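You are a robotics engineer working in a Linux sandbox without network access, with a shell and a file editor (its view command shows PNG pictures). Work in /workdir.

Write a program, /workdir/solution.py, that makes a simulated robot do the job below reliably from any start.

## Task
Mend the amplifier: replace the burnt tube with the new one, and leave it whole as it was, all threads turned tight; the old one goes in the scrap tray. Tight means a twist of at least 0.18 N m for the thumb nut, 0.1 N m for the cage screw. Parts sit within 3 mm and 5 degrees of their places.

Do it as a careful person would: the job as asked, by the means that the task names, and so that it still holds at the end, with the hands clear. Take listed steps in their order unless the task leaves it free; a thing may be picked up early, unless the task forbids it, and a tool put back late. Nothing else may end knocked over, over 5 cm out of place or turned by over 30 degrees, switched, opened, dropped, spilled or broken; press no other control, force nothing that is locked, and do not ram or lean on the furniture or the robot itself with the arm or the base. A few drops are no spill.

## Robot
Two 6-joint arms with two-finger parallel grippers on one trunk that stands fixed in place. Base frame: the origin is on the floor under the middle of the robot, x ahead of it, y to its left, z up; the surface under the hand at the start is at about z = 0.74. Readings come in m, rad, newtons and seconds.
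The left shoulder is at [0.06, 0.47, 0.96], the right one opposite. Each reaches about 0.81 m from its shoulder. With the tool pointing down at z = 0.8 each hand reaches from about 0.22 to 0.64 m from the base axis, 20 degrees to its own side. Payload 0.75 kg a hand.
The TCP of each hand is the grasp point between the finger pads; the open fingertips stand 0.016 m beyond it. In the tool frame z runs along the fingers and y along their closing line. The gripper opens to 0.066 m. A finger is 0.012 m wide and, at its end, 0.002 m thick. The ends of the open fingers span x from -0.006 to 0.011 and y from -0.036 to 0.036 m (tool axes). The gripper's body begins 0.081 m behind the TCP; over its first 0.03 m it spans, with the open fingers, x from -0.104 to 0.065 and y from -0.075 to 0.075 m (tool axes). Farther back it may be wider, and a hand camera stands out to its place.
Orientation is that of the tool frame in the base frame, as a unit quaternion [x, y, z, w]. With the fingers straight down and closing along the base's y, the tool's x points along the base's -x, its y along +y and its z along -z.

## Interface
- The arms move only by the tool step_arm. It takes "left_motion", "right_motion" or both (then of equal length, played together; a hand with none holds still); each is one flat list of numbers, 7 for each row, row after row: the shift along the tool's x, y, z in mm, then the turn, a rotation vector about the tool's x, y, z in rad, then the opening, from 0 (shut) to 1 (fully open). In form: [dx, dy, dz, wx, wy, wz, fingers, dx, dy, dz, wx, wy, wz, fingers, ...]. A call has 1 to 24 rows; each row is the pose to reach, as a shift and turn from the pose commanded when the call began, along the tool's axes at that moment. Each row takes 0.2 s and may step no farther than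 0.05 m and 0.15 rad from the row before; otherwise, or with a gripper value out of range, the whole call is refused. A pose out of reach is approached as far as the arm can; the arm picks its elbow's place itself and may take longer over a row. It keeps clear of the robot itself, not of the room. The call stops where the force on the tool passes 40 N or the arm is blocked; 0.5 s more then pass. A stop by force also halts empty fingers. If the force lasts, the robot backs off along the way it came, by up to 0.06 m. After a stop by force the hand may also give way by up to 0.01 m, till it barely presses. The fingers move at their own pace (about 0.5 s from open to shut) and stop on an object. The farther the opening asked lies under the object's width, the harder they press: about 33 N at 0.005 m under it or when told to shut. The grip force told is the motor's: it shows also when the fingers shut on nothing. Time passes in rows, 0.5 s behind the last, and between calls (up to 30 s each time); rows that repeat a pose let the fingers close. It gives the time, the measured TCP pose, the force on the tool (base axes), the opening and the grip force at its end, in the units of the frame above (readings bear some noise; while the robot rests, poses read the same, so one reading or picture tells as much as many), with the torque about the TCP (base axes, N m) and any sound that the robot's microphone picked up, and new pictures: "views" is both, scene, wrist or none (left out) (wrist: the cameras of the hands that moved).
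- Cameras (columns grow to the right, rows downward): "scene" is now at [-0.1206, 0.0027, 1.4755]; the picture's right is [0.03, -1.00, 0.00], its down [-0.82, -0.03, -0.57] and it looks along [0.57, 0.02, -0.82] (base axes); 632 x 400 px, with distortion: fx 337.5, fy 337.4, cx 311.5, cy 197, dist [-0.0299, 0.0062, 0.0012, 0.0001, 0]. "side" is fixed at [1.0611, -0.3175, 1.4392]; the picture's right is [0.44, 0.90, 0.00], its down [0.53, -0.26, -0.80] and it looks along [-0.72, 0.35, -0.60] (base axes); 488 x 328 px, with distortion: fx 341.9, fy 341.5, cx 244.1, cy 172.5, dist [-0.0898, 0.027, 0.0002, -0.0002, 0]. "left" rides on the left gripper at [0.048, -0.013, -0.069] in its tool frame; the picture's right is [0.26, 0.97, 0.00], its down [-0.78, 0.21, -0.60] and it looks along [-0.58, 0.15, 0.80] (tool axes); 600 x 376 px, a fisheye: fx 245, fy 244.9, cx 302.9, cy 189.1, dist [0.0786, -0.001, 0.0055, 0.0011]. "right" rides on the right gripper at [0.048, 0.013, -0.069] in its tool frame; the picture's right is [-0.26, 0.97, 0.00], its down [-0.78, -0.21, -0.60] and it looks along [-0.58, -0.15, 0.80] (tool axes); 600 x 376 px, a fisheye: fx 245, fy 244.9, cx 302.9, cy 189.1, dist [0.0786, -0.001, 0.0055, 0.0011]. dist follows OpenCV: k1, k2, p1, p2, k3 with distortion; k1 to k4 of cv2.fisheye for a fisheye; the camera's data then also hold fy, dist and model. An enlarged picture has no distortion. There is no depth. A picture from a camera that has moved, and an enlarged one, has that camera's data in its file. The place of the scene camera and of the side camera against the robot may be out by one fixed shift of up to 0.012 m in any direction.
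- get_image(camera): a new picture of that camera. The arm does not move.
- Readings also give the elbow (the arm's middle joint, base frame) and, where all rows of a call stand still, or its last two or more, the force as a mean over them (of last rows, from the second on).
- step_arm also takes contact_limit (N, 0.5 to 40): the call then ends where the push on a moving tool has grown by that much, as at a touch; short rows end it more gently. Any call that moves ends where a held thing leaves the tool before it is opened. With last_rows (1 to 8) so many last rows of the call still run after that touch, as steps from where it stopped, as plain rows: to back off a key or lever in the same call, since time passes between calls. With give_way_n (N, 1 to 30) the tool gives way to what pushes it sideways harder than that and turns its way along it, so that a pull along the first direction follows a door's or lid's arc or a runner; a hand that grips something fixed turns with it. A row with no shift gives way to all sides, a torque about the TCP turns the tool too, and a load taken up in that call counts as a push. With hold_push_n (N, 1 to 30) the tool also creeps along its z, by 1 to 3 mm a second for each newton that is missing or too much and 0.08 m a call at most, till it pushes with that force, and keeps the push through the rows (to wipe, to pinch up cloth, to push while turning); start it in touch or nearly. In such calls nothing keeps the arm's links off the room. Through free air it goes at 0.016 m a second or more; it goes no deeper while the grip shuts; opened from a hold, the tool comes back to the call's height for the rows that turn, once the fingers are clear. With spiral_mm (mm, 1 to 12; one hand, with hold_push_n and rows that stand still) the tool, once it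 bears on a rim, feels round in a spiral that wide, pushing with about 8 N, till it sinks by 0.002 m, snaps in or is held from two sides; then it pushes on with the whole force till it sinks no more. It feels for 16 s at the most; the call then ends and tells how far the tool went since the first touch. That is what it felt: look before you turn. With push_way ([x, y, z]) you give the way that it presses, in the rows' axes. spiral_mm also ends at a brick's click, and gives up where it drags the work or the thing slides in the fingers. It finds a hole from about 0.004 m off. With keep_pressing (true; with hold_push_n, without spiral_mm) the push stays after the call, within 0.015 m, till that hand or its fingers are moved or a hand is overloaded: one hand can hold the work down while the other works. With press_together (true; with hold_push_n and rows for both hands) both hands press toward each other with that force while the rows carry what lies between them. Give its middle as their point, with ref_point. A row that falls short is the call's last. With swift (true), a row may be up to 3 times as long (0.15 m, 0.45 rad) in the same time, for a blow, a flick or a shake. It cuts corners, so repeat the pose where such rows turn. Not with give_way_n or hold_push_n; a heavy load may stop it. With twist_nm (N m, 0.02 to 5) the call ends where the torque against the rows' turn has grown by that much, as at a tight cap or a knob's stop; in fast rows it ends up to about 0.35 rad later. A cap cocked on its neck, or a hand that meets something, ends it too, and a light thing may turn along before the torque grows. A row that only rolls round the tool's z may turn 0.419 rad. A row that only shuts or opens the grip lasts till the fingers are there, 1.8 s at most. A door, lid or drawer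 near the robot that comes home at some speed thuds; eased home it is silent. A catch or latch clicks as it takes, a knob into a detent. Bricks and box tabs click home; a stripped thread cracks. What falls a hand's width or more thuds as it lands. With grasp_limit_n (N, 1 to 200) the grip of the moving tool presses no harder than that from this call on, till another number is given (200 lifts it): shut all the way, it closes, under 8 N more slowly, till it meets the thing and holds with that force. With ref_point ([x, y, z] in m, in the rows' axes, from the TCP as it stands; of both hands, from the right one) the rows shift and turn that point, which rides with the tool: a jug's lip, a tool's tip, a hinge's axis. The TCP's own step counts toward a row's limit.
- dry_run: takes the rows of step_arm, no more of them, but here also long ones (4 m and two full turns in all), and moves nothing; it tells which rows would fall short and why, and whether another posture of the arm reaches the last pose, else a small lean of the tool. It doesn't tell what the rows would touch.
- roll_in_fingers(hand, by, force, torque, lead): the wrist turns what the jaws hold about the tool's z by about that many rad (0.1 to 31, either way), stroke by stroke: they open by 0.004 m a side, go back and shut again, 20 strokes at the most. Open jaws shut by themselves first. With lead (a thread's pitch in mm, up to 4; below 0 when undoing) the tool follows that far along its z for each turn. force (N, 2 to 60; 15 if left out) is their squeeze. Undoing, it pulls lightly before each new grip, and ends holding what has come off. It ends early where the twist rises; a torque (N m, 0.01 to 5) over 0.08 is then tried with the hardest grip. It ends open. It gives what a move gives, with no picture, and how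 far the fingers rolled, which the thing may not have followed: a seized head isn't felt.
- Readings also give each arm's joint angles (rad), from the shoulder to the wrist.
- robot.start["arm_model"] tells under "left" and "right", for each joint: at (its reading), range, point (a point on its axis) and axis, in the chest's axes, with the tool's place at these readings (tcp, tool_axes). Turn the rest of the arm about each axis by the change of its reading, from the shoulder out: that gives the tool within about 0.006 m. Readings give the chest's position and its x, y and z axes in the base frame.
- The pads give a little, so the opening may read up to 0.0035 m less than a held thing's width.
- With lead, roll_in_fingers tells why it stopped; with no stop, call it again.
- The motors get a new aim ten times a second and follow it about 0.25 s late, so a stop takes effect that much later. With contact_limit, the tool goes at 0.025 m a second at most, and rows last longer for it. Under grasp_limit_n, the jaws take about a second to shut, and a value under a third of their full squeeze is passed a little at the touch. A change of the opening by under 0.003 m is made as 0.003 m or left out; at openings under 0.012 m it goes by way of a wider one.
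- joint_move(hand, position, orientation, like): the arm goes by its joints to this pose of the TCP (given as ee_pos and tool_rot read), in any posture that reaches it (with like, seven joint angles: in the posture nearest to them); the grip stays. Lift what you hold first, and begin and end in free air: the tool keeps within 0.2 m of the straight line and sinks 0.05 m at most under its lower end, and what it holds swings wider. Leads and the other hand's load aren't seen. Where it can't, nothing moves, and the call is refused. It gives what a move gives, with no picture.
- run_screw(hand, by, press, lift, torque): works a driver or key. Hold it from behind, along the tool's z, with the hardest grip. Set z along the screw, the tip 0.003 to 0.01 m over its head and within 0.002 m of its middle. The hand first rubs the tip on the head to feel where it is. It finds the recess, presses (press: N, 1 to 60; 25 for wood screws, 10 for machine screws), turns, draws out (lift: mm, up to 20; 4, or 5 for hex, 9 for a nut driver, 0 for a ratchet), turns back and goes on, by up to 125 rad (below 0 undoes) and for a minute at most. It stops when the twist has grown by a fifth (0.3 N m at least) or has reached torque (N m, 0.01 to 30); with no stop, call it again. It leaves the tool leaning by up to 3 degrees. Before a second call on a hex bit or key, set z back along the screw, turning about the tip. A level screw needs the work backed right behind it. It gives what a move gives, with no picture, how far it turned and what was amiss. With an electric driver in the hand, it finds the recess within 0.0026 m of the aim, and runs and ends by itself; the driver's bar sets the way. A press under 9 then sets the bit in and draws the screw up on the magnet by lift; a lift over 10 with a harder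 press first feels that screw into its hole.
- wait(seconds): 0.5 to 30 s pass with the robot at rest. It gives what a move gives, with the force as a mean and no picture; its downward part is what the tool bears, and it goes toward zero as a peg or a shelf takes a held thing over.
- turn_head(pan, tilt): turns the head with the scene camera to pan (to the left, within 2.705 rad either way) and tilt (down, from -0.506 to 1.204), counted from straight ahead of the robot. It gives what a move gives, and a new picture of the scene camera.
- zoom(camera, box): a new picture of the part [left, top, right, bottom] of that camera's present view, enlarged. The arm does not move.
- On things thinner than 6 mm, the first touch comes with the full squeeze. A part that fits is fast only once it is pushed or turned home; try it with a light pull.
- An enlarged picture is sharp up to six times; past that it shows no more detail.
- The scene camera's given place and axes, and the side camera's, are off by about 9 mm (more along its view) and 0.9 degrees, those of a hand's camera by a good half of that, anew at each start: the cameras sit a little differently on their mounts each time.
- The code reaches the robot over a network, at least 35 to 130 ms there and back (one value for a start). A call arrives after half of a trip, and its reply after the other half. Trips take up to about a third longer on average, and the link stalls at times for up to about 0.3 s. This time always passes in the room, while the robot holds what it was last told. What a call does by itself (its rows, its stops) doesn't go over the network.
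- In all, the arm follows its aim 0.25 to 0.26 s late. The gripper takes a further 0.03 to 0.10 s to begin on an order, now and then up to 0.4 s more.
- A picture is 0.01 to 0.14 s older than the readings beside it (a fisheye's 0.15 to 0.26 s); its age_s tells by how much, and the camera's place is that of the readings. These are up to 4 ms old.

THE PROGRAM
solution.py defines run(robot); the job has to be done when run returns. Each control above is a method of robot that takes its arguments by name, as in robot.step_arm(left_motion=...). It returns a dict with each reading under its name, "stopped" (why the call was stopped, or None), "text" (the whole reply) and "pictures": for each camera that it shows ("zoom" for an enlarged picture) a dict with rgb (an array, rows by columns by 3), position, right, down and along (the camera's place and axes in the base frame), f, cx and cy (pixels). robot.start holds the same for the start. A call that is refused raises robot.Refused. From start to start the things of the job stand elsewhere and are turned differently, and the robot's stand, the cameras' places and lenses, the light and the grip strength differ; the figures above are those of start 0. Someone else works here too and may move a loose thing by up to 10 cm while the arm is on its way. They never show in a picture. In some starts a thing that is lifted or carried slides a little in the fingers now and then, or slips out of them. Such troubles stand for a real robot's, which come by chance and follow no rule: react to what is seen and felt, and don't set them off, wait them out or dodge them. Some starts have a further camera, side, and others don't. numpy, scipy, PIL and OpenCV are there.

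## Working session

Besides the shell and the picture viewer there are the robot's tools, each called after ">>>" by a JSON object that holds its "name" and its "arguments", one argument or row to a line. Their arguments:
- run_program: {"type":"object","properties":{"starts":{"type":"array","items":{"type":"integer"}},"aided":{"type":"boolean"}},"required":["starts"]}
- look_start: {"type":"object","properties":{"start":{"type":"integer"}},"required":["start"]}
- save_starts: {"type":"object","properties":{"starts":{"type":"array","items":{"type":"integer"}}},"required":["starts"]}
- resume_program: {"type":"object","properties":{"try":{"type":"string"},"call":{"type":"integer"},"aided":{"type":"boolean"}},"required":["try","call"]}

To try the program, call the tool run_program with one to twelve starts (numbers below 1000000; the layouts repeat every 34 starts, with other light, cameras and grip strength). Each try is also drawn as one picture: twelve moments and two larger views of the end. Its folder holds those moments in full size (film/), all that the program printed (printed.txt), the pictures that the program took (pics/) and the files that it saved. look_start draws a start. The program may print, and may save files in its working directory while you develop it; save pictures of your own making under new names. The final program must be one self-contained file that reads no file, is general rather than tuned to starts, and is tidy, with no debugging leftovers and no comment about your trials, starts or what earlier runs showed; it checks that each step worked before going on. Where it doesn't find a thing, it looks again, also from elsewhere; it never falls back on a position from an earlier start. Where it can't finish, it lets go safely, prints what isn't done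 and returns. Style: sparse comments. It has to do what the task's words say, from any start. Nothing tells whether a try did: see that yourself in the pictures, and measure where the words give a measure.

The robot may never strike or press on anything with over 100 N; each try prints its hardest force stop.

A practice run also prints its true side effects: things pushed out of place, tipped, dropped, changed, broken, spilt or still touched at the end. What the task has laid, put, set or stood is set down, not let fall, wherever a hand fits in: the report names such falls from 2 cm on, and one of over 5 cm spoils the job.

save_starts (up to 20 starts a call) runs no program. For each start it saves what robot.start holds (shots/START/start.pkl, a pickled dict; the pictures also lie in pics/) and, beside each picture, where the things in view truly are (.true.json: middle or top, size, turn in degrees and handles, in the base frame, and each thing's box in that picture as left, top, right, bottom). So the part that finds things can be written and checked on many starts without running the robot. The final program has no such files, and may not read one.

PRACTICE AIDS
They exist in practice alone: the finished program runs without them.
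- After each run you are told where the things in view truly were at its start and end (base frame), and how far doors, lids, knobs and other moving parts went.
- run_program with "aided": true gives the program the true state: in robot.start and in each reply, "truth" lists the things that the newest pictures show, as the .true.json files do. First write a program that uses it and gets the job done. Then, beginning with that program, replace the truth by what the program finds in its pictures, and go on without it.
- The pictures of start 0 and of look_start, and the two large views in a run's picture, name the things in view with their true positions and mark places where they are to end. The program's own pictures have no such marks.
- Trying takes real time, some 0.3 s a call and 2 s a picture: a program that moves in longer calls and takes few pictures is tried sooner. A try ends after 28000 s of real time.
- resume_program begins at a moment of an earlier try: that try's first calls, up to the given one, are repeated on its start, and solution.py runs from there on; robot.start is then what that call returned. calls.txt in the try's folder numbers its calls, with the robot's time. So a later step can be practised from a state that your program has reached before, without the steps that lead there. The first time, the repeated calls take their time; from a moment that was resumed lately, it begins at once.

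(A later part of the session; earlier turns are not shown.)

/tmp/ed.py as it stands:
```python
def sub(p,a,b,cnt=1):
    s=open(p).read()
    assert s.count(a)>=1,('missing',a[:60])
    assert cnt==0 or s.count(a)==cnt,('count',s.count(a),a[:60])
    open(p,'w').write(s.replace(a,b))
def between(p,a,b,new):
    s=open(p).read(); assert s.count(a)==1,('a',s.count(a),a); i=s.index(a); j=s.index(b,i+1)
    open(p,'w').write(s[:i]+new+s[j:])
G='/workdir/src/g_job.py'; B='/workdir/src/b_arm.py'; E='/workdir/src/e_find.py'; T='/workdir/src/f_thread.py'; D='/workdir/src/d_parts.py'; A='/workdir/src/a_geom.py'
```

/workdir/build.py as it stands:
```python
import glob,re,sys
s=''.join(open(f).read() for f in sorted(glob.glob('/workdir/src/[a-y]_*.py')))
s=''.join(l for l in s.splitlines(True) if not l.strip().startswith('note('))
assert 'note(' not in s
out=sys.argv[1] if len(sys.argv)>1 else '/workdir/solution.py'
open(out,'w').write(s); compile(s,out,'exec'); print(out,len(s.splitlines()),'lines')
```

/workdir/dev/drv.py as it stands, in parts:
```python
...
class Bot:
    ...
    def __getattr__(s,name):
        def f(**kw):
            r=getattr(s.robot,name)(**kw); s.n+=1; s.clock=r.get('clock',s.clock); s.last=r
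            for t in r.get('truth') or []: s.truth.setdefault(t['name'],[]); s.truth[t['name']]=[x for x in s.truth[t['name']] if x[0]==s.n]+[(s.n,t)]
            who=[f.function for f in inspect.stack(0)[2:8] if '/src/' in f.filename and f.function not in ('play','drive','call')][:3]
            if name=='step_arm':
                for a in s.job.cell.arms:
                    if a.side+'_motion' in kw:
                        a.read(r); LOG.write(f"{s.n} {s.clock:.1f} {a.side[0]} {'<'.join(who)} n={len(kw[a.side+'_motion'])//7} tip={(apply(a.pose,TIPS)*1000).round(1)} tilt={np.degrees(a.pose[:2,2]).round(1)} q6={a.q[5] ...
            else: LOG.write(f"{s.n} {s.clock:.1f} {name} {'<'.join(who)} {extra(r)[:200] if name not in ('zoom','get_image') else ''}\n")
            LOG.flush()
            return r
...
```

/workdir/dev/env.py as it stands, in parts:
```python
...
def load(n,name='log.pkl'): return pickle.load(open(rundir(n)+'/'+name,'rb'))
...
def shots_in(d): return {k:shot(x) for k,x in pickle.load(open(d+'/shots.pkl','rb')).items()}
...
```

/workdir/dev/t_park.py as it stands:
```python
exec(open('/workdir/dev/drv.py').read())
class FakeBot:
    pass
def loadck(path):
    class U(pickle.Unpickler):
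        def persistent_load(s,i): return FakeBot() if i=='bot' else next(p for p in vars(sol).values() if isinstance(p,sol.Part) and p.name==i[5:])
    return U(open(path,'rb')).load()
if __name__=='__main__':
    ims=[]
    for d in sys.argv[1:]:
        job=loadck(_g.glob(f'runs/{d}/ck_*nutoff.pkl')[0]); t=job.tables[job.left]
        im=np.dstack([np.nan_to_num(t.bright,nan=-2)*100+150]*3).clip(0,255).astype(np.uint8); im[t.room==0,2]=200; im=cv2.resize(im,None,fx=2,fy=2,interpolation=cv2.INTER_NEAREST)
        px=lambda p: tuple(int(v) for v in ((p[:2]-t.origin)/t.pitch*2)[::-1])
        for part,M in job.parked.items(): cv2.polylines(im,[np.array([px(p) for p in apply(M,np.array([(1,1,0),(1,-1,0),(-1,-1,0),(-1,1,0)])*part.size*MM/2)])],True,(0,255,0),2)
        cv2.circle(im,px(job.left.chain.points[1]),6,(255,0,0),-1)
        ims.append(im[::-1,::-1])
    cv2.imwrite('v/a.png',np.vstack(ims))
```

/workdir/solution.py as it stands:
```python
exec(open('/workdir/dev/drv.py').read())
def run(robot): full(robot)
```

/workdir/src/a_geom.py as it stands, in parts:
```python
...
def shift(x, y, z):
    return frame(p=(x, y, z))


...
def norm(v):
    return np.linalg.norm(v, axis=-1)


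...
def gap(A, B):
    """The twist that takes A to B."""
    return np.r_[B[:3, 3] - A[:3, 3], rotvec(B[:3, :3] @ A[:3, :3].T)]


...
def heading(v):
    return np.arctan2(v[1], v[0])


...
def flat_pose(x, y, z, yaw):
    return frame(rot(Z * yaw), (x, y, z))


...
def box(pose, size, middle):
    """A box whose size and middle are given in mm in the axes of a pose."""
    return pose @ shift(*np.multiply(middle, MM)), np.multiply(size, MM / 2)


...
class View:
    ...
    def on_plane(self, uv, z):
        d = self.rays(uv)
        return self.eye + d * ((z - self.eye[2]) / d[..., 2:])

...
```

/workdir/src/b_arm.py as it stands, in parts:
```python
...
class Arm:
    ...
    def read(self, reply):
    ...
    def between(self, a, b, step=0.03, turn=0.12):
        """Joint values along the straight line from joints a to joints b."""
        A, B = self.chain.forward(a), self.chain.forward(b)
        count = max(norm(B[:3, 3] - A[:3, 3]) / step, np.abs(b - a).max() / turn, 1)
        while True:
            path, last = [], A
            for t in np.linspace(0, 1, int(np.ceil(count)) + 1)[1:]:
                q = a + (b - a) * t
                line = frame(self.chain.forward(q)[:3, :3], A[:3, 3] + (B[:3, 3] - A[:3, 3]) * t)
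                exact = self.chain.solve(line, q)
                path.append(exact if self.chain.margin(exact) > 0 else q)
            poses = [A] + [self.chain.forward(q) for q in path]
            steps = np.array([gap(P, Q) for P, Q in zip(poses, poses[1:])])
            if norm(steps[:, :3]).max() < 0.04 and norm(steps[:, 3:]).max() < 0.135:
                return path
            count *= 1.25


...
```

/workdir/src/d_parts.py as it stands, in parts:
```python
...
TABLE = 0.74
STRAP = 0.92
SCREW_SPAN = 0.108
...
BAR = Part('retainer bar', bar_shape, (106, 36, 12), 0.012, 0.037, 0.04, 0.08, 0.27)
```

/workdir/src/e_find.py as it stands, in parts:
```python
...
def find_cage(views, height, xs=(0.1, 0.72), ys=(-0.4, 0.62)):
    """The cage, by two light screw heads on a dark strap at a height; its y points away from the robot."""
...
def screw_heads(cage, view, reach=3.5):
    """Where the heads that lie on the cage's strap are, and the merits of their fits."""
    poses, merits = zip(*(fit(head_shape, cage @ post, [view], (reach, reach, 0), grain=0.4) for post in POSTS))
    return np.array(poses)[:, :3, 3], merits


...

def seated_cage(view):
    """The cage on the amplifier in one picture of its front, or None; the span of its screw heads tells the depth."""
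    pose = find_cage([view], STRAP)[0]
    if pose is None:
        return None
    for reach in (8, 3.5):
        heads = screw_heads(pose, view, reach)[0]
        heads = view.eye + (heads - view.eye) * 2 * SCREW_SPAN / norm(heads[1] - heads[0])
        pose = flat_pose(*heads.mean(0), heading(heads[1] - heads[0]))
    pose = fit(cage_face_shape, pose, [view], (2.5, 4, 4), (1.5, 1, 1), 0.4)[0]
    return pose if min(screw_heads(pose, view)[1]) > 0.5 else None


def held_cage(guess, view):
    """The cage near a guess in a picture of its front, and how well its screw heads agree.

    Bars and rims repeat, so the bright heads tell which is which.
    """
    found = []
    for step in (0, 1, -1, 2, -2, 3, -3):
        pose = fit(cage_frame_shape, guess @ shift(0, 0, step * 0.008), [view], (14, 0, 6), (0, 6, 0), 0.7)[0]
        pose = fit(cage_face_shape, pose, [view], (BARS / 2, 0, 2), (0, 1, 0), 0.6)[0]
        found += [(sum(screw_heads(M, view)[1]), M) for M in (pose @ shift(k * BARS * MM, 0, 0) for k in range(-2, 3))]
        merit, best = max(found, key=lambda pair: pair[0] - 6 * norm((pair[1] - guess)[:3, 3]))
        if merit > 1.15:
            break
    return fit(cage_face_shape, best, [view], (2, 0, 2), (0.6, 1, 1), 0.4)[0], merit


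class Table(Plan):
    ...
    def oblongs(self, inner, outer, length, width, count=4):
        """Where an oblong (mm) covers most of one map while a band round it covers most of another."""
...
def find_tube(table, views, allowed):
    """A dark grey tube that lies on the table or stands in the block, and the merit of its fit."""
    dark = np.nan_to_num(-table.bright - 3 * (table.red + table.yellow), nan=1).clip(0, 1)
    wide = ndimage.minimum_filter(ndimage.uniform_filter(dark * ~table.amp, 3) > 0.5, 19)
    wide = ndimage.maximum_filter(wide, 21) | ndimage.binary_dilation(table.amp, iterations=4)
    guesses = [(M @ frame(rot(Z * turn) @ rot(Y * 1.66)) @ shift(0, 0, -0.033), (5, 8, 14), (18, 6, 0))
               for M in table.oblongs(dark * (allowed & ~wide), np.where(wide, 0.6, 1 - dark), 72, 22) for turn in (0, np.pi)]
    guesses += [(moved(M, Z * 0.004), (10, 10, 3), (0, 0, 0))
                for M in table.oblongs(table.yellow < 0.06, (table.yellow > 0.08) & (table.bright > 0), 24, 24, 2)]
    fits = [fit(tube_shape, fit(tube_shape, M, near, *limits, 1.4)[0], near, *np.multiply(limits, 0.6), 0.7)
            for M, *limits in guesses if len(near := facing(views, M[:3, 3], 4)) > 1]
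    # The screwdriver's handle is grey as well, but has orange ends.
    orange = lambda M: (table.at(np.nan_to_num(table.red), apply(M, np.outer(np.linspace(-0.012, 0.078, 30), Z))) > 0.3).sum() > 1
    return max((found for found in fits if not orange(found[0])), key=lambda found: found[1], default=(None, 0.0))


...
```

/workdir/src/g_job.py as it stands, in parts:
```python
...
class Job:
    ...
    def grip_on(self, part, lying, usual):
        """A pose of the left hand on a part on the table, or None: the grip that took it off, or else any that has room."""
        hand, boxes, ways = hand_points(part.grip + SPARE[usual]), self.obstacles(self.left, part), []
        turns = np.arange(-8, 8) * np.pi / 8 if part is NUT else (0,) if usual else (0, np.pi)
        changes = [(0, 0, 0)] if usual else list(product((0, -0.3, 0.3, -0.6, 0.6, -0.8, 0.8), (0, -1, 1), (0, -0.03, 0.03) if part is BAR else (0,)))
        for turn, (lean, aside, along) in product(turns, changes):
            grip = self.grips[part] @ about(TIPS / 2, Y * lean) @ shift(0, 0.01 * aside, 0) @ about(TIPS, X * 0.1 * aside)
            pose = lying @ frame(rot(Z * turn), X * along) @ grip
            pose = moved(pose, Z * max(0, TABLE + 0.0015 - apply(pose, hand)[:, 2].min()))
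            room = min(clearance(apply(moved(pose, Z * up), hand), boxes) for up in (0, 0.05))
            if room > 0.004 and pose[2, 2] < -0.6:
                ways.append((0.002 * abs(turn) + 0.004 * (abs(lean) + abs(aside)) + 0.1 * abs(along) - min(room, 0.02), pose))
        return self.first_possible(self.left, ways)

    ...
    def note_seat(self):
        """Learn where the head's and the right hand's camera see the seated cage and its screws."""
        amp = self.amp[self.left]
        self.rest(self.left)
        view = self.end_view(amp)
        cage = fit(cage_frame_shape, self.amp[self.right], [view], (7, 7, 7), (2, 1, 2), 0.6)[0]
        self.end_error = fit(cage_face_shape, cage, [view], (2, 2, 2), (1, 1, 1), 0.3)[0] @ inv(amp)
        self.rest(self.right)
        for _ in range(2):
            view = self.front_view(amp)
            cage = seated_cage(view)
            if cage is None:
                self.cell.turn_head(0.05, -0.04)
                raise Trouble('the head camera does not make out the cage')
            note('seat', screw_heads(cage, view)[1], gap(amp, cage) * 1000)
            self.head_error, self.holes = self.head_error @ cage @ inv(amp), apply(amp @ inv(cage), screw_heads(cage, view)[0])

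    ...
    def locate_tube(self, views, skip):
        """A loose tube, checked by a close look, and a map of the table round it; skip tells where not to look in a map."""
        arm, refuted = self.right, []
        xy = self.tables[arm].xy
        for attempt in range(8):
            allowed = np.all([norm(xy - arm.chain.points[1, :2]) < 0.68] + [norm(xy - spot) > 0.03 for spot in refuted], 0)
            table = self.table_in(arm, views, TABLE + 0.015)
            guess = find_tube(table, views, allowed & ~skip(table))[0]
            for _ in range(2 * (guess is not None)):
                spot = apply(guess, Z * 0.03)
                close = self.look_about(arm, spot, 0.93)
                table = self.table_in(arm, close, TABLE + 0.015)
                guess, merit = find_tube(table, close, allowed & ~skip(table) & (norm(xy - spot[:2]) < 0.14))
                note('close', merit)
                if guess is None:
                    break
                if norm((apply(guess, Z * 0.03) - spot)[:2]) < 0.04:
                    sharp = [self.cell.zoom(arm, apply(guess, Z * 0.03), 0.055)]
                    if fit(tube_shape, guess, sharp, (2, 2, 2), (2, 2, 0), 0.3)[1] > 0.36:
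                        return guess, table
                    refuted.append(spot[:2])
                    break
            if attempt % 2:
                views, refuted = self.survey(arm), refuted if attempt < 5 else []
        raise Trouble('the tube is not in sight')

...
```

```bash
cd /workdir; cat > /tmp/e5.py <<'EOF'
exec(open('/tmp/ed.py').read())
between(E,"def seated_cage(view):","def held_cage",
'''def seated_cage(guess, view):
    """The cage on the amplifier in one picture of its front, or None; the span of its screw heads tells the depth."""
    found = []
    for pose in [M for M in (guess, find_cage([view], STRAP)[0]) if M is not None]:
        for reach in (8, 3.5):
            heads = screw_heads(pose, view, reach)[0]
            heads = view.eye + (heads - view.eye) * 2 * SCREW_SPAN / norm(heads[1] - heads[0])
            pose = flat_pose(*heads.mean(0), heading(heads[1] - heads[0]))
        pose = fit(cage_face_shape, pose, [view], (2.5, 4, 4), (1.5, 1, 1), 0.4)[0]
        found.append((min(screw_heads(pose, view)[1]), pose))
    merit, pose = max(found, key=lambda pair: pair[0])
    return pose if merit > 0.5 else None


''')
sub(G,"seated_cage(view)","seated_cage(amp, view)")
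EOF
python /tmp/e5.py; cat > /tmp/g.py <<'EOF'
__name__='x'
exec(open('/workdir/dev/t_park.py').read())
sol.fit=_fit; sol.note=lambda *a: None
import re
for d in sorted(_g.glob('runs/081_*')):
    F=pickle.load(open(d+'/fits.pkl','rb')); S=shots_in(d); job=loadck(_g.glob(d+'/ck_*_amp.pkl')[0]); amp=job.amp[job.left]
    vids=list(dict.fromkeys(f['views'][0] for f in F[:60] if f['name']=='head_shape'))[:4]
    out=[]
    for v in vids:
        view=S[v]; M=sol.seated_cage(amp,view)
        out.append(None if M is None else (round(min(sol.screw_heads(M,view)[1]),2),(gap(amp,M)[:3]*1000).round(1).tolist()))
    print(d[5:],out,flush=True)
EOF
python /tmp/g.py 2>&1 | cut -c1-220; grep -n "tube is not in sight" -B12 runs/081_start414/log.txt | cut -c1-170 | head -30
```

```text
081_start351 [(0.82, [-6.5, -7.9, 8.2]), (0.82, [0.5, 0.0, -0.6])]
081_start358 [(0.82, [10.8, 0.0, 3.4]), (0.82, [0.3, 0.1, -0.5])]
081_start367 [(0.82, [4.0, 12.7, 8.9]), (0.82, [-0.1, 0.0, -0.1]), (0.82, [-0.5, 0.2, 0.0]), (0.82, [0.1, 0.0, -0.0])]
081_start373 [(0.82, [-9.5, -6.3, 30.7]), (0.82, [0.4, 0.0, -0.6])]
081_start405 [(0.81, [13.1, 5.8, -2.9]), (0.81, [-0.4, -0.2, 0.2])]
081_start414 [(0.83, [-29.1, -8.6, 15.4]), (0.82, [0.3, 0.2, -0.4])]
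081_start416 [(0.81, [-20.1, 7.6, 10.9]), (0.81, [0.0, -0.0, -0.2])]
081_start418 [(0.82, [14.6, 17.1, 0.5]), (0.81, [0.2, 0.1, -0.3])]
081_start421 [(0.83, [8.3, -20.5, -7.1]), (0.83, [-0.5, -0.2, 0.6])]
081_start424 [(0.83, [-5.3, 16.0, 9.9]), (0.83, [-0.1, 0.0, 0.2])]
081_start425 [(0.82, [-7.2, 21.7, 18.1]), (0.81, [-0.4, -0.1, -0.4])]
081_start427 [(0.83, [14.6, -7.4, 6.4]), (0.83, [0.4, 0.1, -0.5])]
903-446 804.5 r go<travel<survey n=13 tip=[ 442.7 -423.  1035. ] tilt=[  9.9 -13.7] q6=-1.971 bend=1.44 w=65.8 sq=0 F=[14.3  5.5  6.3] 
904-447 804.5 get_image look<survey<locate_tube 
905-448 807.8 r go<travel<survey n=13 tip=[ 437.5 -245.7 1035.6] tilt=[ -6.2 -15.8] q6=-0.714 bend=0.72 w=65.8 sq=0 F=[-18.6 -14.2 -10.2] 
906-449 807.8 get_image look<survey<locate_tube 
907-450 811.2 r go<travel<survey n=13 tip=[ 303.6 -105.2 1033.6] tilt=[ 12.3 -11.9] q6=-1.385 bend=0.98 w=65.8 sq=0 F=[ 5.5 11.4  2.9] 
908-451 811.2 get_image look<survey<locate_tube 
909-452 814.9 r go<travel<survey n=15 tip=[ 256.8 -123.6 1033.2] tilt=[-10.7 -13.4] q6=0.062 bend=0.94 w=65.8 sq=0 F=[ 0.1 -2.2  1.6] 
910-453 814.9 get_image look<survey<locate_tube 
911-454 817.2 r go<travel<survey n=8 tip=[ 264.6 -261.3 1034. ] tilt=[-16.2  -5. ] q6=0.334 bend=1.47 w=65.8 sq=0 F=[ 9.9 10.4  5.3] 
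912-455 817.2 get_image look<survey<locate_tube 
913-456 819.5 r go<travel<survey n=8 tip=[ 265.1 -416.4 1034.6] tilt=[-14.7   8.1] q6=0.516 bend=1.77 w=65.8 sq=0 F=[10.7  2.1  3.1] 
914-457 819.5 get_image look<survey<locate_tube 
915:# TROUBLE the tube is not in sight Trouble ['fit_new:917', 'pick_tube:792', 'locate_tube:745']
```

```bash
cd /workdir; awk '/===== new/{p=1} p' runs/081_start414/log.txt | grep "tube_shape\|close\|TROUBLE\|grip" | awk '/merit 0.[3-9]|close|TROUBLE|# grip/' | cut -c1-140 | head -70
```

```text
# fit63 tube_shape v=4 at [ 230.9 -319.4  757. ] moved [-2.4  2.1 -0.9] [-1.  -3.8 -0.1] merit 0.38
# fit64 tube_shape v=4 at [ 231.4 -319.3  756.4] moved [ 0.5  0.1 -0.6] [-0.3 -1.3 -0.1] merit 0.40
# fit67 tube_shape v=4 at [ 383.9 -135.5  754.6] moved [-0.9 -5.4 -3.3] [  0.9   2.7 -19.8] merit 0.40
# fit68 tube_shape v=4 at [ 384.7 -136.   753.3] moved [ 0.8 -0.4 -1.3] [ 0.1  0.4 -2.4] merit 0.43
# fit76 tube_shape v=4 at [ 618.9 -479.4  760.2] moved [ 2.2 -3.2  0.8] [ 0.1 -0.4  3. ] merit 0.30
# fit81 tube_shape v=3 at [ 299.8 -340.   757.3] moved [ 5.  -4.1 -0.6] [ 0.2  0.3 -1.8] merit 0.31
# fit83 tube_shape v=3 at [ 232.  -321.   757.4] moved [ 2.7  9.1 -0.6] [-0.9 -0.5 -8.5] merit 0.42
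# fit84 tube_shape v=3 at [ 231.9 -320.2  757.5] moved [-0.1  0.8  0.1] [-0.2 -0.5 -1.4] merit 0.40
# fit95 tube_shape v=3 at [ 235.8 -318.8  759.6] moved [-6.1 -0.8  1.7] [-2.   0.2 12.6] merit 0.31
# close 0.3958925079772954
# fit99 tube_shape v=1 at [ 231.1 -320.3  756.5] moved [-0.7 -0.1 -0.9] [0.1 0.3 0.5] merit 0.33
# fit102 tube_shape v=4 at [ 383.9 -135.5  754.6] moved [-0.9 -5.4 -3.3] [  0.9   2.7 -19.8] merit 0.40
# fit103 tube_shape v=4 at [ 384.7 -136.   753.3] moved [ 0.8 -0.4 -1.3] [ 0.1  0.4 -2.4] merit 0.43
# fit111 tube_shape v=4 at [ 618.9 -479.4  760.2] moved [ 2.2 -3.2  0.8] [ 0.1 -0.4  3. ] merit 0.30
# fit113 tube_shape v=4 at [ 625.2 -532.8  754.2] moved [ 0.7 -0.2 -0.1] [ 0.2 -0.2 -1.1] merit 0.31
# fit114 tube_shape v=4 at [ 630.3 -492.8  757.9] moved [ 5.3 -3.6 -0.1] [ 2.1 -0.1  1. ] merit 0.33
# fit115 tube_shape v=4 at [ 631.3 -493.7  757.7] moved [ 1.  -0.9 -0.2] [0.8 0.  0. ] merit 0.34
# fit124 tube_shape v=2 at [ 547.4 -632.4  757.2] moved [-5.6  0.5 -0.8] [-0.8 -0.1 -1.9] merit 0.32
# fit125 tube_shape v=2 at [ 547.2 -632.3  756.8] moved [-0.2  0.  -0.4] [-0.2 -0.  -0.3] merit 0.31
# fit126 tube_shape v=2 at [ 548.1 -560.   761.1] moved [-4.9  7.1  3.2] [-5.5  0.   1. ] merit 0.33
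# fit127 tube_shape v=2 at [ 547.4 -560.   761.3] moved [-0.7  0.   0.2] [-0.8 -0.  -0.4] merit 0.34
# close 0.343547268730719
# fit142 tube_shape v=2 at [ 632.6 -635.3  757.9] moved [-2.8  5.2 -0. ] [  1.6  -1.3 -21.2] merit 0.31
# fit143 tube_shape v=2 at [ 633.1 -634.5  758.4] moved [0.5 0.7 0.5] [ 0.7 -0.1 -3.1] merit 0.30
# close 0.30355635204337
# fit152 tube_shape v=4 at [ 384.9 -132.4  755.9] moved [-2.9 -2.2 -2. ] [  0.7   1.1 -13.7] merit 0.30
# fit153 tube_shape v=4 at [ 385.6 -136.   754.8] moved [ 0.8 -3.6 -1.1] [ 0.3  0.9 -6.4] merit 0.43
# fit155 tube_shape v=2 at [ 526.1 -585.8  755.7] moved [ 2.5 -0.7 -0.2] [-0.3 -0.3 -1.1] merit 0.31
# fit164 tube_shape v=4 at [ 476.4 -265.7  758.2] moved [ 1.4 -1.7 -0.8] [0. 0. 0.] merit 0.31
# fit165 tube_shape v=4 at [ 476.5 -265.7  757.9] moved [ 0.1 -0.  -0.3] [0. 0. 0.] merit 0.31
# fit172 tube_shape v=3 at [ 526.1 -276.7  758.5] moved [ 0.1 -0.7 -0.5] [0. 0. 0.] merit 0.37
# fit173 tube_shape v=3 at [ 526.4 -276.8  758.5] moved [ 0.3 -0.1  0. ] [0. 0. 0.] merit 0.34
# close 0.3368567235819582
# fit182 tube_shape v=3 at [ 527.7 -281.8  758.5] moved [ 4.7 -5.8 -0.5] [0. 0. 0.] merit 0.36
# close 0.276183460356628
# fit187 tube_shape v=4 at [ 384.9 -132.4  755.9] moved [-2.9 -2.2 -2. ] [  0.7   1.1 -13.7] merit 0.30
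# fit188 tube_shape v=4 at [ 385.6 -136.   754.8] moved [ 0.8 -3.6 -1.1] [ 0.3  0.9 -6.4] merit 0.43
# fit190 tube_shape v=2 at [ 526.1 -585.8  755.7] moved [ 2.5 -0.7 -0.2] [-0.3 -0.3 -1.1] merit 0.31
# fit199 tube_shape v=4 at [ 476.4 -265.7  758.2] moved [ 1.4 -1.7 -0.8] [0. 0. 0.] merit 0.31
# fit200 tube_shape v=4 at [ 476.5 -265.7  757.9] moved [ 0.1 -0.  -0.3] [0. 0. 0.] merit 0.31
# fit207 tube_shape v=3 at [ 526.  -276.9  758.5] moved [ 0.  -0.9 -0.5] [0. 0. 0.] merit 0.37
# fit208 tube_shape v=3 at [ 526.3 -276.8  758.5] moved [0.3 0.1 0.1] [0. 0. 0.] merit 0.33
# close 0.327579449089107
# fit217 tube_shape v=3 at [ 525.8 -283.9  759.1] moved [ 2.8 -7.9  0.1] [0. 0. 0.] merit 0.32
# fit218 tube_shape v=3 at [ 526.4 -275.4  759. ] moved [ 0.7  8.5 -0.1] [0. 0. 0.] merit 0.30
# close 0.2955808305731675
# fit222 tube_shape v=4 at [ 385.2 -132.6  755.9] moved [-2.6 -2.5 -2.1] [  1.4  -0.4 -13. ] merit 0.30
# fit223 tube_shape v=4 at [ 385.7 -135.8  755.1] moved [ 0.5 -3.2 -0.8] [ 0.4  1.5 -6.8] merit 0.42
# fit236 tube_shape v=4 at [ 477.5 -266.3  758.7] moved [ 2.5 -2.3 -0.3] [0. 0. 0.] merit 0.30
# fit237 tube_shape v=4 at [ 478.2 -266.9  758.5] moved [ 0.7 -0.6 -0.2] [0. 0. 0.] merit 0.31
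# fit244 tube_shape v=3 at [ 526.4 -277.4  758.7] moved [ 3.4 -1.4 -0.3] [0. 0. 0.] merit 0.35
# fit245 tube_shape v=3 at [ 526.4 -277.4  758.7] moved [0. 0. 0.] [0. 0. 0.] merit 0.34
# close 0.33822205915724435
# fit258 tube_shape v=3 at [ 528.1 -281.6  759.2] moved [ 5.1 -5.6  0.2] [0. 0. 0.] merit 0.36
# close 0.2914743274837254
# fit263 tube_shape v=4 at [ 385.2 -132.6  755.9] moved [-2.6 -2.5 -2.1] [  1.4  -0.4 -13. ] merit 0.30
# fit264 tube_shape v=4 at [ 385.7 -135.8  755.1] moved [ 0.5 -3.2 -0.8] [ 0.4  1.5 -6.8] merit 0.42
# fit277 tube_shape v=4 at [ 477.5 -266.3  758.7] moved [ 2.5 -2.3 -0.3] [0. 0. 0.] merit 0.30
# fit278 tube_shape v=4 at [ 478.2 -266.9  758.5] moved [ 0.7 -0.6 -0.2] [0. 0. 0.] merit 0.31
# fit285 tube_shape v=3 at [ 526.6 -277.4  758.7] moved [ 0.6  1.6 -0.3] [0. 0. 0.] merit 0.36
# fit286 tube_shape v=3 at [ 526.6 -277.4  758.7] moved [0. 0. 0.] [0. 0. 0.] merit 0.34
# close 0.33829695987052527
# fit295 tube_shape v=3 at [ 512.2 -277.9  759.1] moved [-10.8  -1.9   0.1] [0. 0. 0.] merit 0.34
# close 0.24231297268234045
# fit300 tube_shape v=3 at [ 232.2 -320.1  758.8] moved [-1.1  1.4  0.9] [-0.3 -1.4  1. ] merit 0.41
# fit301 tube_shape v=3 at [ 232.2 -320.1  758.8] moved [0. 0. 0.] [0. 0. 0.] merit 0.40
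# fit304 tube_shape v=4 at [ 385.7 -136.   755. ] moved [ 0.9 -2.9 -3. ] [  1.2   2.5 -20.6] merit 0.41
# fit305 tube_shape v=4 at [ 385.8 -136.5  754. ] moved [ 0.1 -0.5 -1. ] [-0.   0.8 -0.9] merit 0.44
# fit311 tube_shape v=4 at [ 615.9 -489.1  755.3] moved [ 1.   0.4 -0.3] [-0.4 -1.3  5.3] merit 0.31
# fit312 tube_shape v=4 at [ 478.  -266.4  758.9] moved [ 3.  -2.4 -0.1] [0. 0. 0.] merit 0.31
```

```bash
cd /workdir; awk '/===== new/{p=1} p' runs/081_start414/log.txt | grep "tube_shape v=1" | cut -c1-120 | head; for d in runs/08*; do echo -n "$(basename $d) "; grep -A1 "^# close" $d/log.txt >/dev/null; awk '/^# close/{c=1} c&&/tube_shape v=1/{printf "%s ", $NF; c=0}' $d/log.txt; echo; done; n=$(awk '/===== new/{p=1} p' runs/081_start414/log.txt | grep "tube_shape v=1" | sed -n 2p | awk '{print substr($2,4)}'); rm -f v/a.png; python - <<EOF
import cv2,numpy as np
ims=[cv2.resize(cv2.imread(f'/workdir/runs/081_start414/f/{i:03d}_0.jpg'),(450,450)) for i in (99,$n)]
cv2.imwrite('/workdir/v/a.png',np.hstack(ims))
EOF
```

```text
# fit99 tube_shape v=1 at [ 231.1 -320.3  756.5] moved [-0.7 -0.1 -0.9] [0.1 0.3 0.5] merit 0.33
# fit184 tube_shape v=1 at [ 527.  -275.   758.3] moved [ 0.5  0.6 -0. ] [0.2 0.8 0. ] merit 0.25
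# fit219 tube_shape v=1 at [ 526.1 -275.3  758.7] moved [-0.3  0.1 -0.3] [0.7 1.5 0. ] merit 0.25
# fit260 tube_shape v=1 at [ 527.6 -274.7  759.3] moved [0.8 0.6 0.3] [0.8 0.3 0. ] merit 0.25
# fit297 tube_shape v=1 at [ 512.1 -277.2  759.4] moved [0.4 0.2 0.3] [ 1.2 -0.4 -0. ] merit 0.20
# fit332 tube_shape v=1 at [ 231.5 -319.4  754.6] moved [-0.5  0.8 -2.2] [ 0.2  0.9 -0.3] merit 0.36
# fit371 tube_shape v=1 at [ 526.5 -275.2  758.1] moved [-0.1  0.  -0.4] [0.  1.2 0. ] merit 0.25
# fit410 tube_shape v=1 at [ 231.2 -320.1  756.4] moved [-0.5  0.2 -0.5] [0.  0.2 0. ] merit 0.33
# fit447 tube_shape v=1 at [ 643.  -477.8  757.2] moved [-1.5 -1.7 -0.1] [-2.6 -0.1 -1.1] merit 0.27
# fit482 tube_shape v=1 at [ 512.1 -277.7  759.1] moved [-0.2  0.2  0.2] [ 0.9 -0.4 -0. ] merit 0.21
080_start344 0.46 
080_start351 0.55 
080_start352 0.42 
080_start355 0.74 0.48 
080_start358 0.39 
080_start360 0.45 
080_start364 0.53 
080_start367 0.46 0.38 
080_start373 
080_start405 0.42 
081_start351 0.54 0.43 0.42 
081_start358 0.44 
081_start367 0.45 0.36 
081_start373 0.38 
081_start405 0.42 0.42 0.29 0.25 0.27 0.18 0.34 0.41 0.25 0.30 0.28 0.29 0.18 0.42 0.37 0.24 0.39 
081_start414 0.33 0.25 0.25 0.25 0.20 0.36 0.25 0.33 0.27 0.21 0.22 0.23 0.25 0.36 
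081_start416 0.52 
081_start418 0.48 
081_start421 0.45 
081_start424 0.47 
081_start425 0.50 
081_start427 0.51 
```

View /workdir/v/a.png

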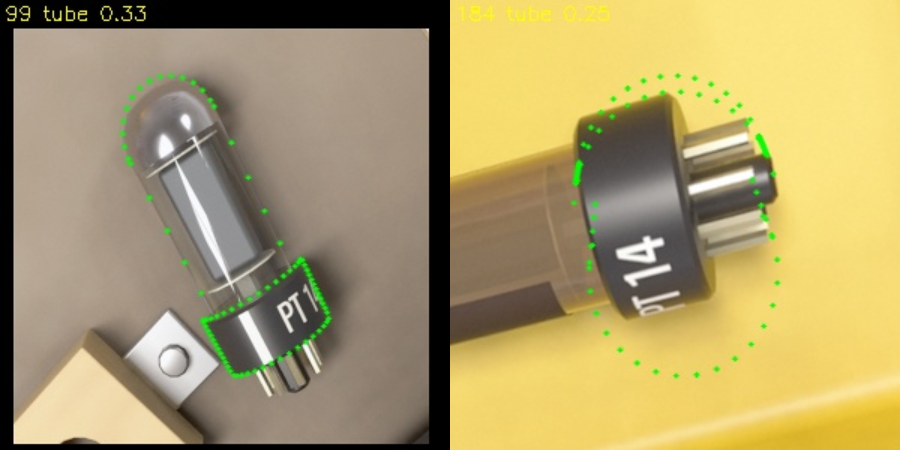

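```bash
cd /workdir; for d in runs/08*start405 runs/081*start414 runs/08*start367 runs/081*373 runs/080*358; do echo -n "$(basename $d) "; awk '/^# close/{c=1;m=$3} c&&/tube_shape v=1/{gsub(/\[/,"[ ");printf "(%d,%d) %.2f+%s  ", $7,$8, m, $NF; c=0}' $d/log.txt; echo; done
```

```text
080_start405 (406,-16) 0.45+0.42  
081_start405 (407,-16) 0.46+0.42  (413,0) 0.41+0.42  (288,110) 0.35+0.29  (542,28) 0.33+0.25  (295,109) 0.28+0.27  (538,-120) 0.26+0.18  (523,-342) 0.24+0.34  (288,107) 0.43+0.41  (288,109) 0.37+0.25  (622,-101) 0.28+0.30  (264,162) 0.35+0.28  (622,-101) 0.27+0.29  (551,39) 0.27+0.18  (289,107) 0.41+0.42  (289,110) 0.37+0.37  (289,108) 0.38+0.24  (302,120) 0.44+0.39  
081_start414 (231,-320) 0.40+0.33  (527,-275) 0.28+0.25  (526,-275) 0.30+0.25  (527,-274) 0.29+0.25  (512,-277) 0.24+0.20  (231,-319) 0.41+0.36  (526,-275) 0.31+0.25  (231,-320) 0.41+0.33  (643,-477) 0.29+0.27  (512,-277) 0.24+0.21  (511,-277) 0.25+0.22  (523,-284) 0.27+0.23  (527,-275) 0.29+0.25  (231,-319) 0.41+0.36  
080_start367 (199,-9) 0.50+0.46  (590,-330) 0.46+0.38  
081_start367 (199,-9) 0.49+0.45  (591,-332) 0.44+0.36  
081_start373 (335,-204) 0.44+0.38  
080_start358 (340,-378) 0.47+0.39  
```

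```bash
cd /workdir; cat > /tmp/e6.py <<'EOF'
exec(open('/tmp/ed.py').read())
sub(G,"if fit(tube_shape, guess, sharp, (2, 2, 2), (2, 2, 0), 0.3)[1] > 0.36:","if merit + fit(tube_shape, guess, sharp, (2, 2, 2), (2, 2, 0), 0.3)[1] > 0.68:")
sub(E,"table.oblongs(table.yellow < 0.06, (table","table.oblongs((table.yellow < 0.06) & allowed, (table")
EOF
python /tmp/e6.py; python build.py; cat > /tmp/lint.py <<'EOF'
import ast,builtins,sys,re
src=open('/workdir/solution.py').read(); t=ast.parse(src)
names={n.id for n in ast.walk(t) if isinstance(n,ast.Name) and isinstance(n.ctx,ast.Load)}
attrs={n.attr for n in ast.walk(t) if isinstance(n,ast.Attribute) and isinstance(n.ctx,ast.Load)}
for n in ast.walk(t):
    if isinstance(n,(ast.FunctionDef,ast.ClassDef)) and n.name not in names|attrs and not n.name.startswith('__'): print('unused def',n.name)
    if isinstance(n,ast.FunctionDef):
        st={m.id for m in ast.walk(n) if isinstance(m,ast.Name) and isinstance(m.ctx,ast.Store)}|{a.arg for a in n.args.args}
        ld={m.id for m in ast.walk(n) if isinstance(m,ast.Name) and isinstance(m.ctx,ast.Load)}
        u=st-ld-{'_','self'}
        if u and not (u=={'eye'}): print('unused local',n.name,u)
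    if isinstance(n,ast.Attribute) and isinstance(n.ctx,ast.Store) and n.attr not in attrs: print('unused attr',n.attr)
top=set()
for n in t.body:
    if isinstance(n,ast.Assign): top|={m.id for tg in n.targets for m in ast.walk(tg) if isinstance(m,ast.Name)}
    if isinstance(n,(ast.Import,ast.ImportFrom)): top|={a.asname or a.name for a in n.names}
print('unused top',top-names)
stored={m.id for m in ast.walk(t) if isinstance(m,ast.Name) and isinstance(m.ctx,ast.Store)}|{a.arg for m in ast.walk(t) if isinstance(m,ast.arguments) for a in m.args+[x for x in (m.vararg,m.kwarg) if x]}|{n.name for n in ast.walk(t) if isinstance(n,(ast.FunctionDef,ast.ClassDef,ast.ExceptHandler))}|top
print('undefined',names-stored-set(dir(builtins)))
defs={n.name for n in ast.walk(t) if isinstance(n,ast.FunctionDef)}|{n.attr for n in ast.walk(t) if isinstance(n,ast.Attribute) and isinstance(n.ctx,ast.Store)}|{n.target.id for n in ast.walk(t) if isinstance(n,ast.AnnAssign)}
print('self attrs undefined',{n.attr for n in ast.walk(t) if isinstance(n,ast.Attribute) and isinstance(n.value,ast.Name) and n.value.id in('self','arm','job','cell','thread','part') and n.attr not in defs})
print('long lines',sum(len(l)>150 for l in src.splitlines()), max(map(len,src.splitlines())))
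EOF
python /tmp/lint.py
```

```text
/workdir/solution.py 2278 lines
unused def on_plane
unused local between {'last'}
unused attr force
unused attr moment
unused top {'GROUND', 'least_squares'}
undefined set()
self attrs undefined {'sum'}
long lines 2 161
```

```bash
cd /workdir; grep -n "least_squares\|on_plane\|GROUND\|\.force\b\|\.moment\b" src/*.py dev/drv.py dev/env.py | cut -c1-140; sed -n 26,282p src/a_geom.py
```

```text
src/a_geom.py:10:from scipy.optimize import least_squares
src/a_geom.py:268:    def on_plane(self, uv, z):
src/b_arm.py:96:        self.force, self.moment = get('ft_force'), get('moment')
src/g_job.py:8:GROUND = box(shift(0, 0, TABLE), (4000, 4000, 200), (0, 0, -100))
dev/drv.py:14:                        a.read(r); LOG.write(f"{s.n} {s.clock:.1f} {a.side[0]} {'<'.join(who)} n={len(kw[a.side+'_motion'])//7
dev/env.py:85:    print(f'{tag:10s} t={a.cell.reply["clock"]:.0f} tip',(apply(a.pose,[0,0,0.0162])*1000).round(1),'tilt',np.degrees(a.pose[:
        super().__init__(f'something has slipped out of the {arm.side} hand')
        arm.cell.fallen, arm.held = arm.pose @ arm.held, None


# ---------------------------------------------------------------- geometry

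def rot(v):
    return cv2.Rodrigues(np.asarray(v, float))[0]


def rotvec(R):
    return Rotation.from_matrix(R).as_rotvec()


def frame(R=np.eye(3), p=(0, 0, 0)):
    M = np.eye(4)
    M[:3, :3], M[:3, 3] = R, p
    return M


def shift(x, y, z):
    return frame(p=(x, y, z))


def inv(M):
    return frame(M[:3, :3].T, -M[:3, :3].T @ M[:3, 3])


def apply(M, points):
    return np.asarray(points, float) @ M[:3, :3].T + M[:3, 3]


def unit(v):
    v = np.asarray(v, float)
    return v / (np.linalg.norm(v, axis=-1, keepdims=True) + 1e-12)


def norm(v):
    return np.linalg.norm(v, axis=-1)


def wrap(angle, period=2 * np.pi):
    return (angle + period / 2) % period - period / 2


def square_up(R):
    u, _, vt = np.linalg.svd(R)
    return u @ vt


def moved(M, step):
    return frame(M[:3, :3], M[:3, 3] + step)


def nudged(M, twist):
    """M shifted by twist[:3] and turned about its own origin by twist[3:], in base axes."""
    return frame(rot(twist[3:]) @ M[:3, :3], M[:3, 3] + twist[:3])


def gap(A, B):
    """The twist that takes A to B."""
    return np.r_[B[:3, 3] - A[:3, 3], rotvec(B[:3, :3] @ A[:3, :3].T)]


def about(point, turn):
    R = rot(turn)
    return frame(R, point - R @ point)


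def swing(a, b):
    """The shortest rotation vector that takes direction a to direction b."""
    a, b = unit(a), unit(b)
    c = np.cross(a, b)
    return unit(c) * np.arctan2(norm(c), a @ b)


def heading(v):
    return np.arctan2(v[1], v[0])


def level(angle):
    return np.array([np.cos(angle), np.sin(angle), 0.0])


def flat_pose(x, y, z, yaw):
    return frame(rot(Z * yaw), (x, y, z))


def down(yaw=0.0, lean=(0, 0, 0)):
    return rot(lean) @ rot(Z * yaw) @ DOWN


def spun(pose, way):
    """The pose turned about its own z till its y is nearest to a direction."""
    return pose @ frame(rot(Z * (heading(way @ pose[:3, :3]) - np.pi / 2)))


def meet(origins, directions):
    """The point nearest to a set of rays."""
    A = np.eye(3) - directions[:, :, None] * directions[:, None, :]
    return np.linalg.solve(A.sum(0) + 1e-9 * np.eye(3), np.einsum('nij,nj->i', A, origins))


# ---------------------------------------------------------------- the hand's shape

OPEN = 0.066
TIP = 0.0162
TIPS = Z * TIP


def finger_section(z, opening):
    """The bounds in x and |y| of a wedge-shaped finger at a tool z."""
    up = TIP - z
    return (-0.0019 - 0.42 * up, 0.0082 + 0.25 * up + 0.3 * np.maximum(up - 0.05, 0),
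            opening / 2 + 0.08 * up, opening / 2 + 0.002 + 0.48 * up)


def in_fingers(points, opening, margin=0.6 * MM):
    x, y, z = np.moveaxis(points, -1, 0)
    back, front, inner, outer = finger_section(z, opening)
    return ((z < TIP + margin) & (x > back - margin) & (x < front + margin)
            & (np.abs(y) > inner - margin) & (np.abs(y) < outer + margin))


def hand_points(opening):
    """Points on the fingers, the camera and the gripper's body, in tool axes."""
    points = []
    for z in np.r_[np.arange(TIP, -0.03, -0.005), np.arange(-0.036, -0.081, -0.011)]:
        back, front, inner, outer = finger_section(z, opening)
        points += [(x, s * y, z) for x in np.linspace(back, front, 5) for y in (inner, (inner + outer) / 2, outer) for s in (1, -1)]
    points += [(x, y, z) for x in np.linspace(-0.104, 0.065, 14) for y in np.linspace(-0.075, 0.075, 13) for z in (-0.081, -0.111)]
    points += [(0.048 + 0.8 * d, y, -0.069 + 0.6 * d) for d in (-0.02, 0, 0.02) for y in np.linspace(-0.033, 0.033, 7)]
    return np.array(points)


def box(pose, size, middle):
    """A box whose size and middle are given in mm in the axes of a pose."""
    return pose @ shift(*np.multiply(middle, MM)), np.multiply(size, MM / 2)


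def clearance(points, boxes):
    nearest = 1.0
    for pose, half in boxes:
        out = np.abs(apply(inv(pose), points)) - half
        nearest = min(nearest, (norm(out.clip(0)) + out.max(1).clip(None, 0)).min())
    return nearest


# ---------------------------------------------------------------- pictures

class View:
    """A picture with its lens; the owner turns the told camera pose into the true one."""

    tube = None

    def __init__(self, picture, owner=None):
        self.rgb = picture['rgb']
        self.size = np.array(self.rgb.shape[1::-1])
        self.focal = np.array([picture['f'], picture.get('fy', picture['f'])])
        self.centre = np.array([picture['cx'], picture['cy']])
        self.model, self.dist = picture.get('model'), picture.get('dist')
        axes = np.array([picture['right'], picture['down'], picture['along']]).T
        self.told = frame(square_up(axes), picture['position'])
        self.owner = owner
        if owner:
            self.joints, self.opening = owner.q.copy(), owner.width
        self.cache = {}
        self.update()

    def update(self):
        self.pose = self.owner.camera_pose(self) if self.owner else self.told
        self.eye = self.pose[:3, 3]
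        self.tool = self.owner.pose_at(self.joints) if self.owner else None

    def without(self, error):
        """Move the camera so that it shows things where they are, not off by an error."""
        self.pose = inv(error) @ self.pose
        self.eye = self.pose[:3, 3]
        return self

    @property
    def grey(self):
        return cv2.cvtColor(self.rgb, cv2.COLOR_RGB2GRAY).astype(np.float32)

    def hides(self, points):
        """Which points the camera's own fingers, or a tube in them, stand in front of."""
        if self.tool is None:
            return np.zeros(len(points), bool)
        eye, points = apply(inv(self.tool), self.eye), apply(inv(self.tool), points)
        way = points - eye
        share = np.minimum(np.linspace(0.03, 0.16, 44) / norm(way)[:, None], 0.99)
        samples = eye + way[:, None] * share[..., None]
        hidden = in_fingers(samples, self.opening)
        if self.tube is not None:
            samples = apply(inv(self.tube), samples)
            hidden |= (norm(samples[..., :2]) < 0.018) & (np.abs(samples[..., 2] - 0.031) < 0.046)
        return hidden.any(1)

    @cached_property
    def fingers(self):
        """A mask of the pixels that show the camera's own fingers."""
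        width, height = self.size
        if self.tool is None:
            return np.zeros((height, width), np.uint8)
        uv = np.stack(np.meshgrid(np.arange(3, width, 6), np.arange(3, height, 6)), -1)
        mask = self.hides(self.eye + self.rays(uv).reshape(-1, 3)).reshape(uv.shape[:2]).astype(np.uint8)
        return cv2.resize(cv2.dilate(mask, np.ones((3, 3))), (width, height), interpolation=cv2.INTER_NEAREST)

    def lens(self, P):
        k = self.dist
        if self.model == 'fisheye':
            r = np.hypot(P[..., 0], P[..., 1]) + 1e-12
            t = np.arctan2(r, P[..., 2])
            xy = P[..., :2] * (t * np.polyval([*k[::-1], 1], t * t) / r)[..., None]
        else:
            xy = P[..., :2] / np.maximum(P[..., 2:], 1e-4)
            if self.model == 'radial':
                x, y = xy[..., 0], xy[..., 1]
                r2 = np.minimum(x * x + y * y, 2.5)
                s = 1 + r2 * (k[0] + r2 * (k[1] + r2 * k[4]))
                xy = np.stack([x * s + 2 * k[2] * x * y + k[3] * (r2 + 2 * x * x),
                               y * s + k[2] * (r2 + 2 * y * y) + 2 * k[3] * x * y], -1)
        return xy * self.focal + self.centre

    def bearings(self, uv):
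        uv = np.asarray(uv, float)
        xy = (uv - self.centre) / self.focal
        if self.model == 'fisheye':
            t = np.linspace(0, 1.7, 600)
            t = np.interp(norm(xy), t * np.polyval([*self.dist[::-1], 1], t * t), t)[..., None]
            return np.concatenate([unit(xy) * np.sin(t), np.cos(t)], -1)
        P = np.concatenate([xy, np.ones_like(xy[..., :1])], -1)
        for _ in range(8 if self.model else 0):
            P[..., :2] += (uv - self.lens(P)) / self.focal
        return unit(P)

    def project(self, points):
        return self.lens((np.asarray(points, float) - self.eye) @ self.pose[:3, :3])

    def rays(self, uv):
        return self.bearings(uv) @ self.pose[:3, :3].T

    def on_plane(self, uv, z):
        d = self.rays(uv)
        return self.eye + d * ((z - self.eye[2]) / d[..., 2:])

    def inside(self, uv, margin=2):
        ok = np.all((uv >= margin) & (uv <= self.size - 1 - margin), axis=-1)
        if self.model == 'fisheye':
            ok &= norm(uv - self.centre) < 0.49 * self.size[0] - margin
        return ok

    def sample(self, image, uv):
        flat = np.asarray(uv, np.float32).reshape(-1, 2)
        count = len(flat)
        flat = np.concatenate([flat, np.zeros((-count % 512 + 512, 2), np.float32)]).reshape(-1, 512, 2)
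        out = cv2.remap(image, flat, None, cv2.INTER_LINEAR, borderMode=cv2.BORDER_REPLICATE)
```

```bash
cd /workdir; cat > /tmp/e7.py <<'EOF'
exec(open('/tmp/ed.py').read())
sub(A,"from scipy.optimize import least_squares\n","")
between(A,"    def on_plane(self","    def inside","")
sub(G,"GROUND = box(shift(0, 0, TABLE), (4000, 4000, 200), (0, 0, -100))\n","")
sub(B,"        self.force, self.moment = get('ft_force'), get('moment')\n","")
sub(B,"            path, last = [], A\n","            path = []\n")
sub('/workdir/dev/drv.py',"F={a.force}","F={np.array(r[a.side+'_ft_force'])}")
sub(G,"""        changes = [(0, 0, 0)] if usual else list(product((0, -0.3, 0.3, -0.6, 0.6, -0.8, 0.8), (0, -1, 1), (0, -0.03, 0.03) if part is BAR else (0,)))
""","""        alongs = (0, -0.03, 0.03) if part is BAR else (0,)
        changes = [(0, 0, 0)] if usual else list(product((0, -0.3, 0.3, -0.6, 0.6, -0.8, 0.8), (0, -1, 1), alongs))
""")
EOF
python /tmp/e7.py; python build.py; python /tmp/lint.py; grep -n "least_squares" dev/env.py; python -c "
import importlib.util as u; s=u.spec_from_file_location('s','/workdir/solution.py'); m=u.module_from_spec(s); s.loader.exec_module(m); print('ok')"; cp solution.py old/solution_082.py; python -c "
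for n in range(430,500): print(n,n%34,end='; ')"
```

```text
/workdir/solution.py 2272 lines
unused top set()
undefined set()
self attrs undefined {'sum'}
long lines 2 161
ok
430 22; 431 23; 432 24; 433 25; 434 26; 435 27; 436 28; 437 29; 438 30; 439 31; 440 32; 441 33; 442 0; 443 1; 444 2; 445 3; 446 4; 447 5; 448 6; 449 7; 450 8; 451 9; 452 10; 453 11; 454 12; 455 13; 456 14; 457 15; 458 16; 459 17; 460 18; 461 19; 462 20; 463 21; 464 22; 465 23; 466 24; 467 25; 468 26; 469 27; 470 28; 471 29; 472 30; 473 31; 474 32; 475 33; 476 0; 477 1; 478 2; 479 3; 480 4; 481 5; 482 6; 483 7; 484 8; 485 9; 486 10; 487 11; 488 12; 489 13; 490 14; 491 15; 492 16; 493 17; 494 18; 495 19; 496 20; 497 21; 498 22; 499 23; 
```

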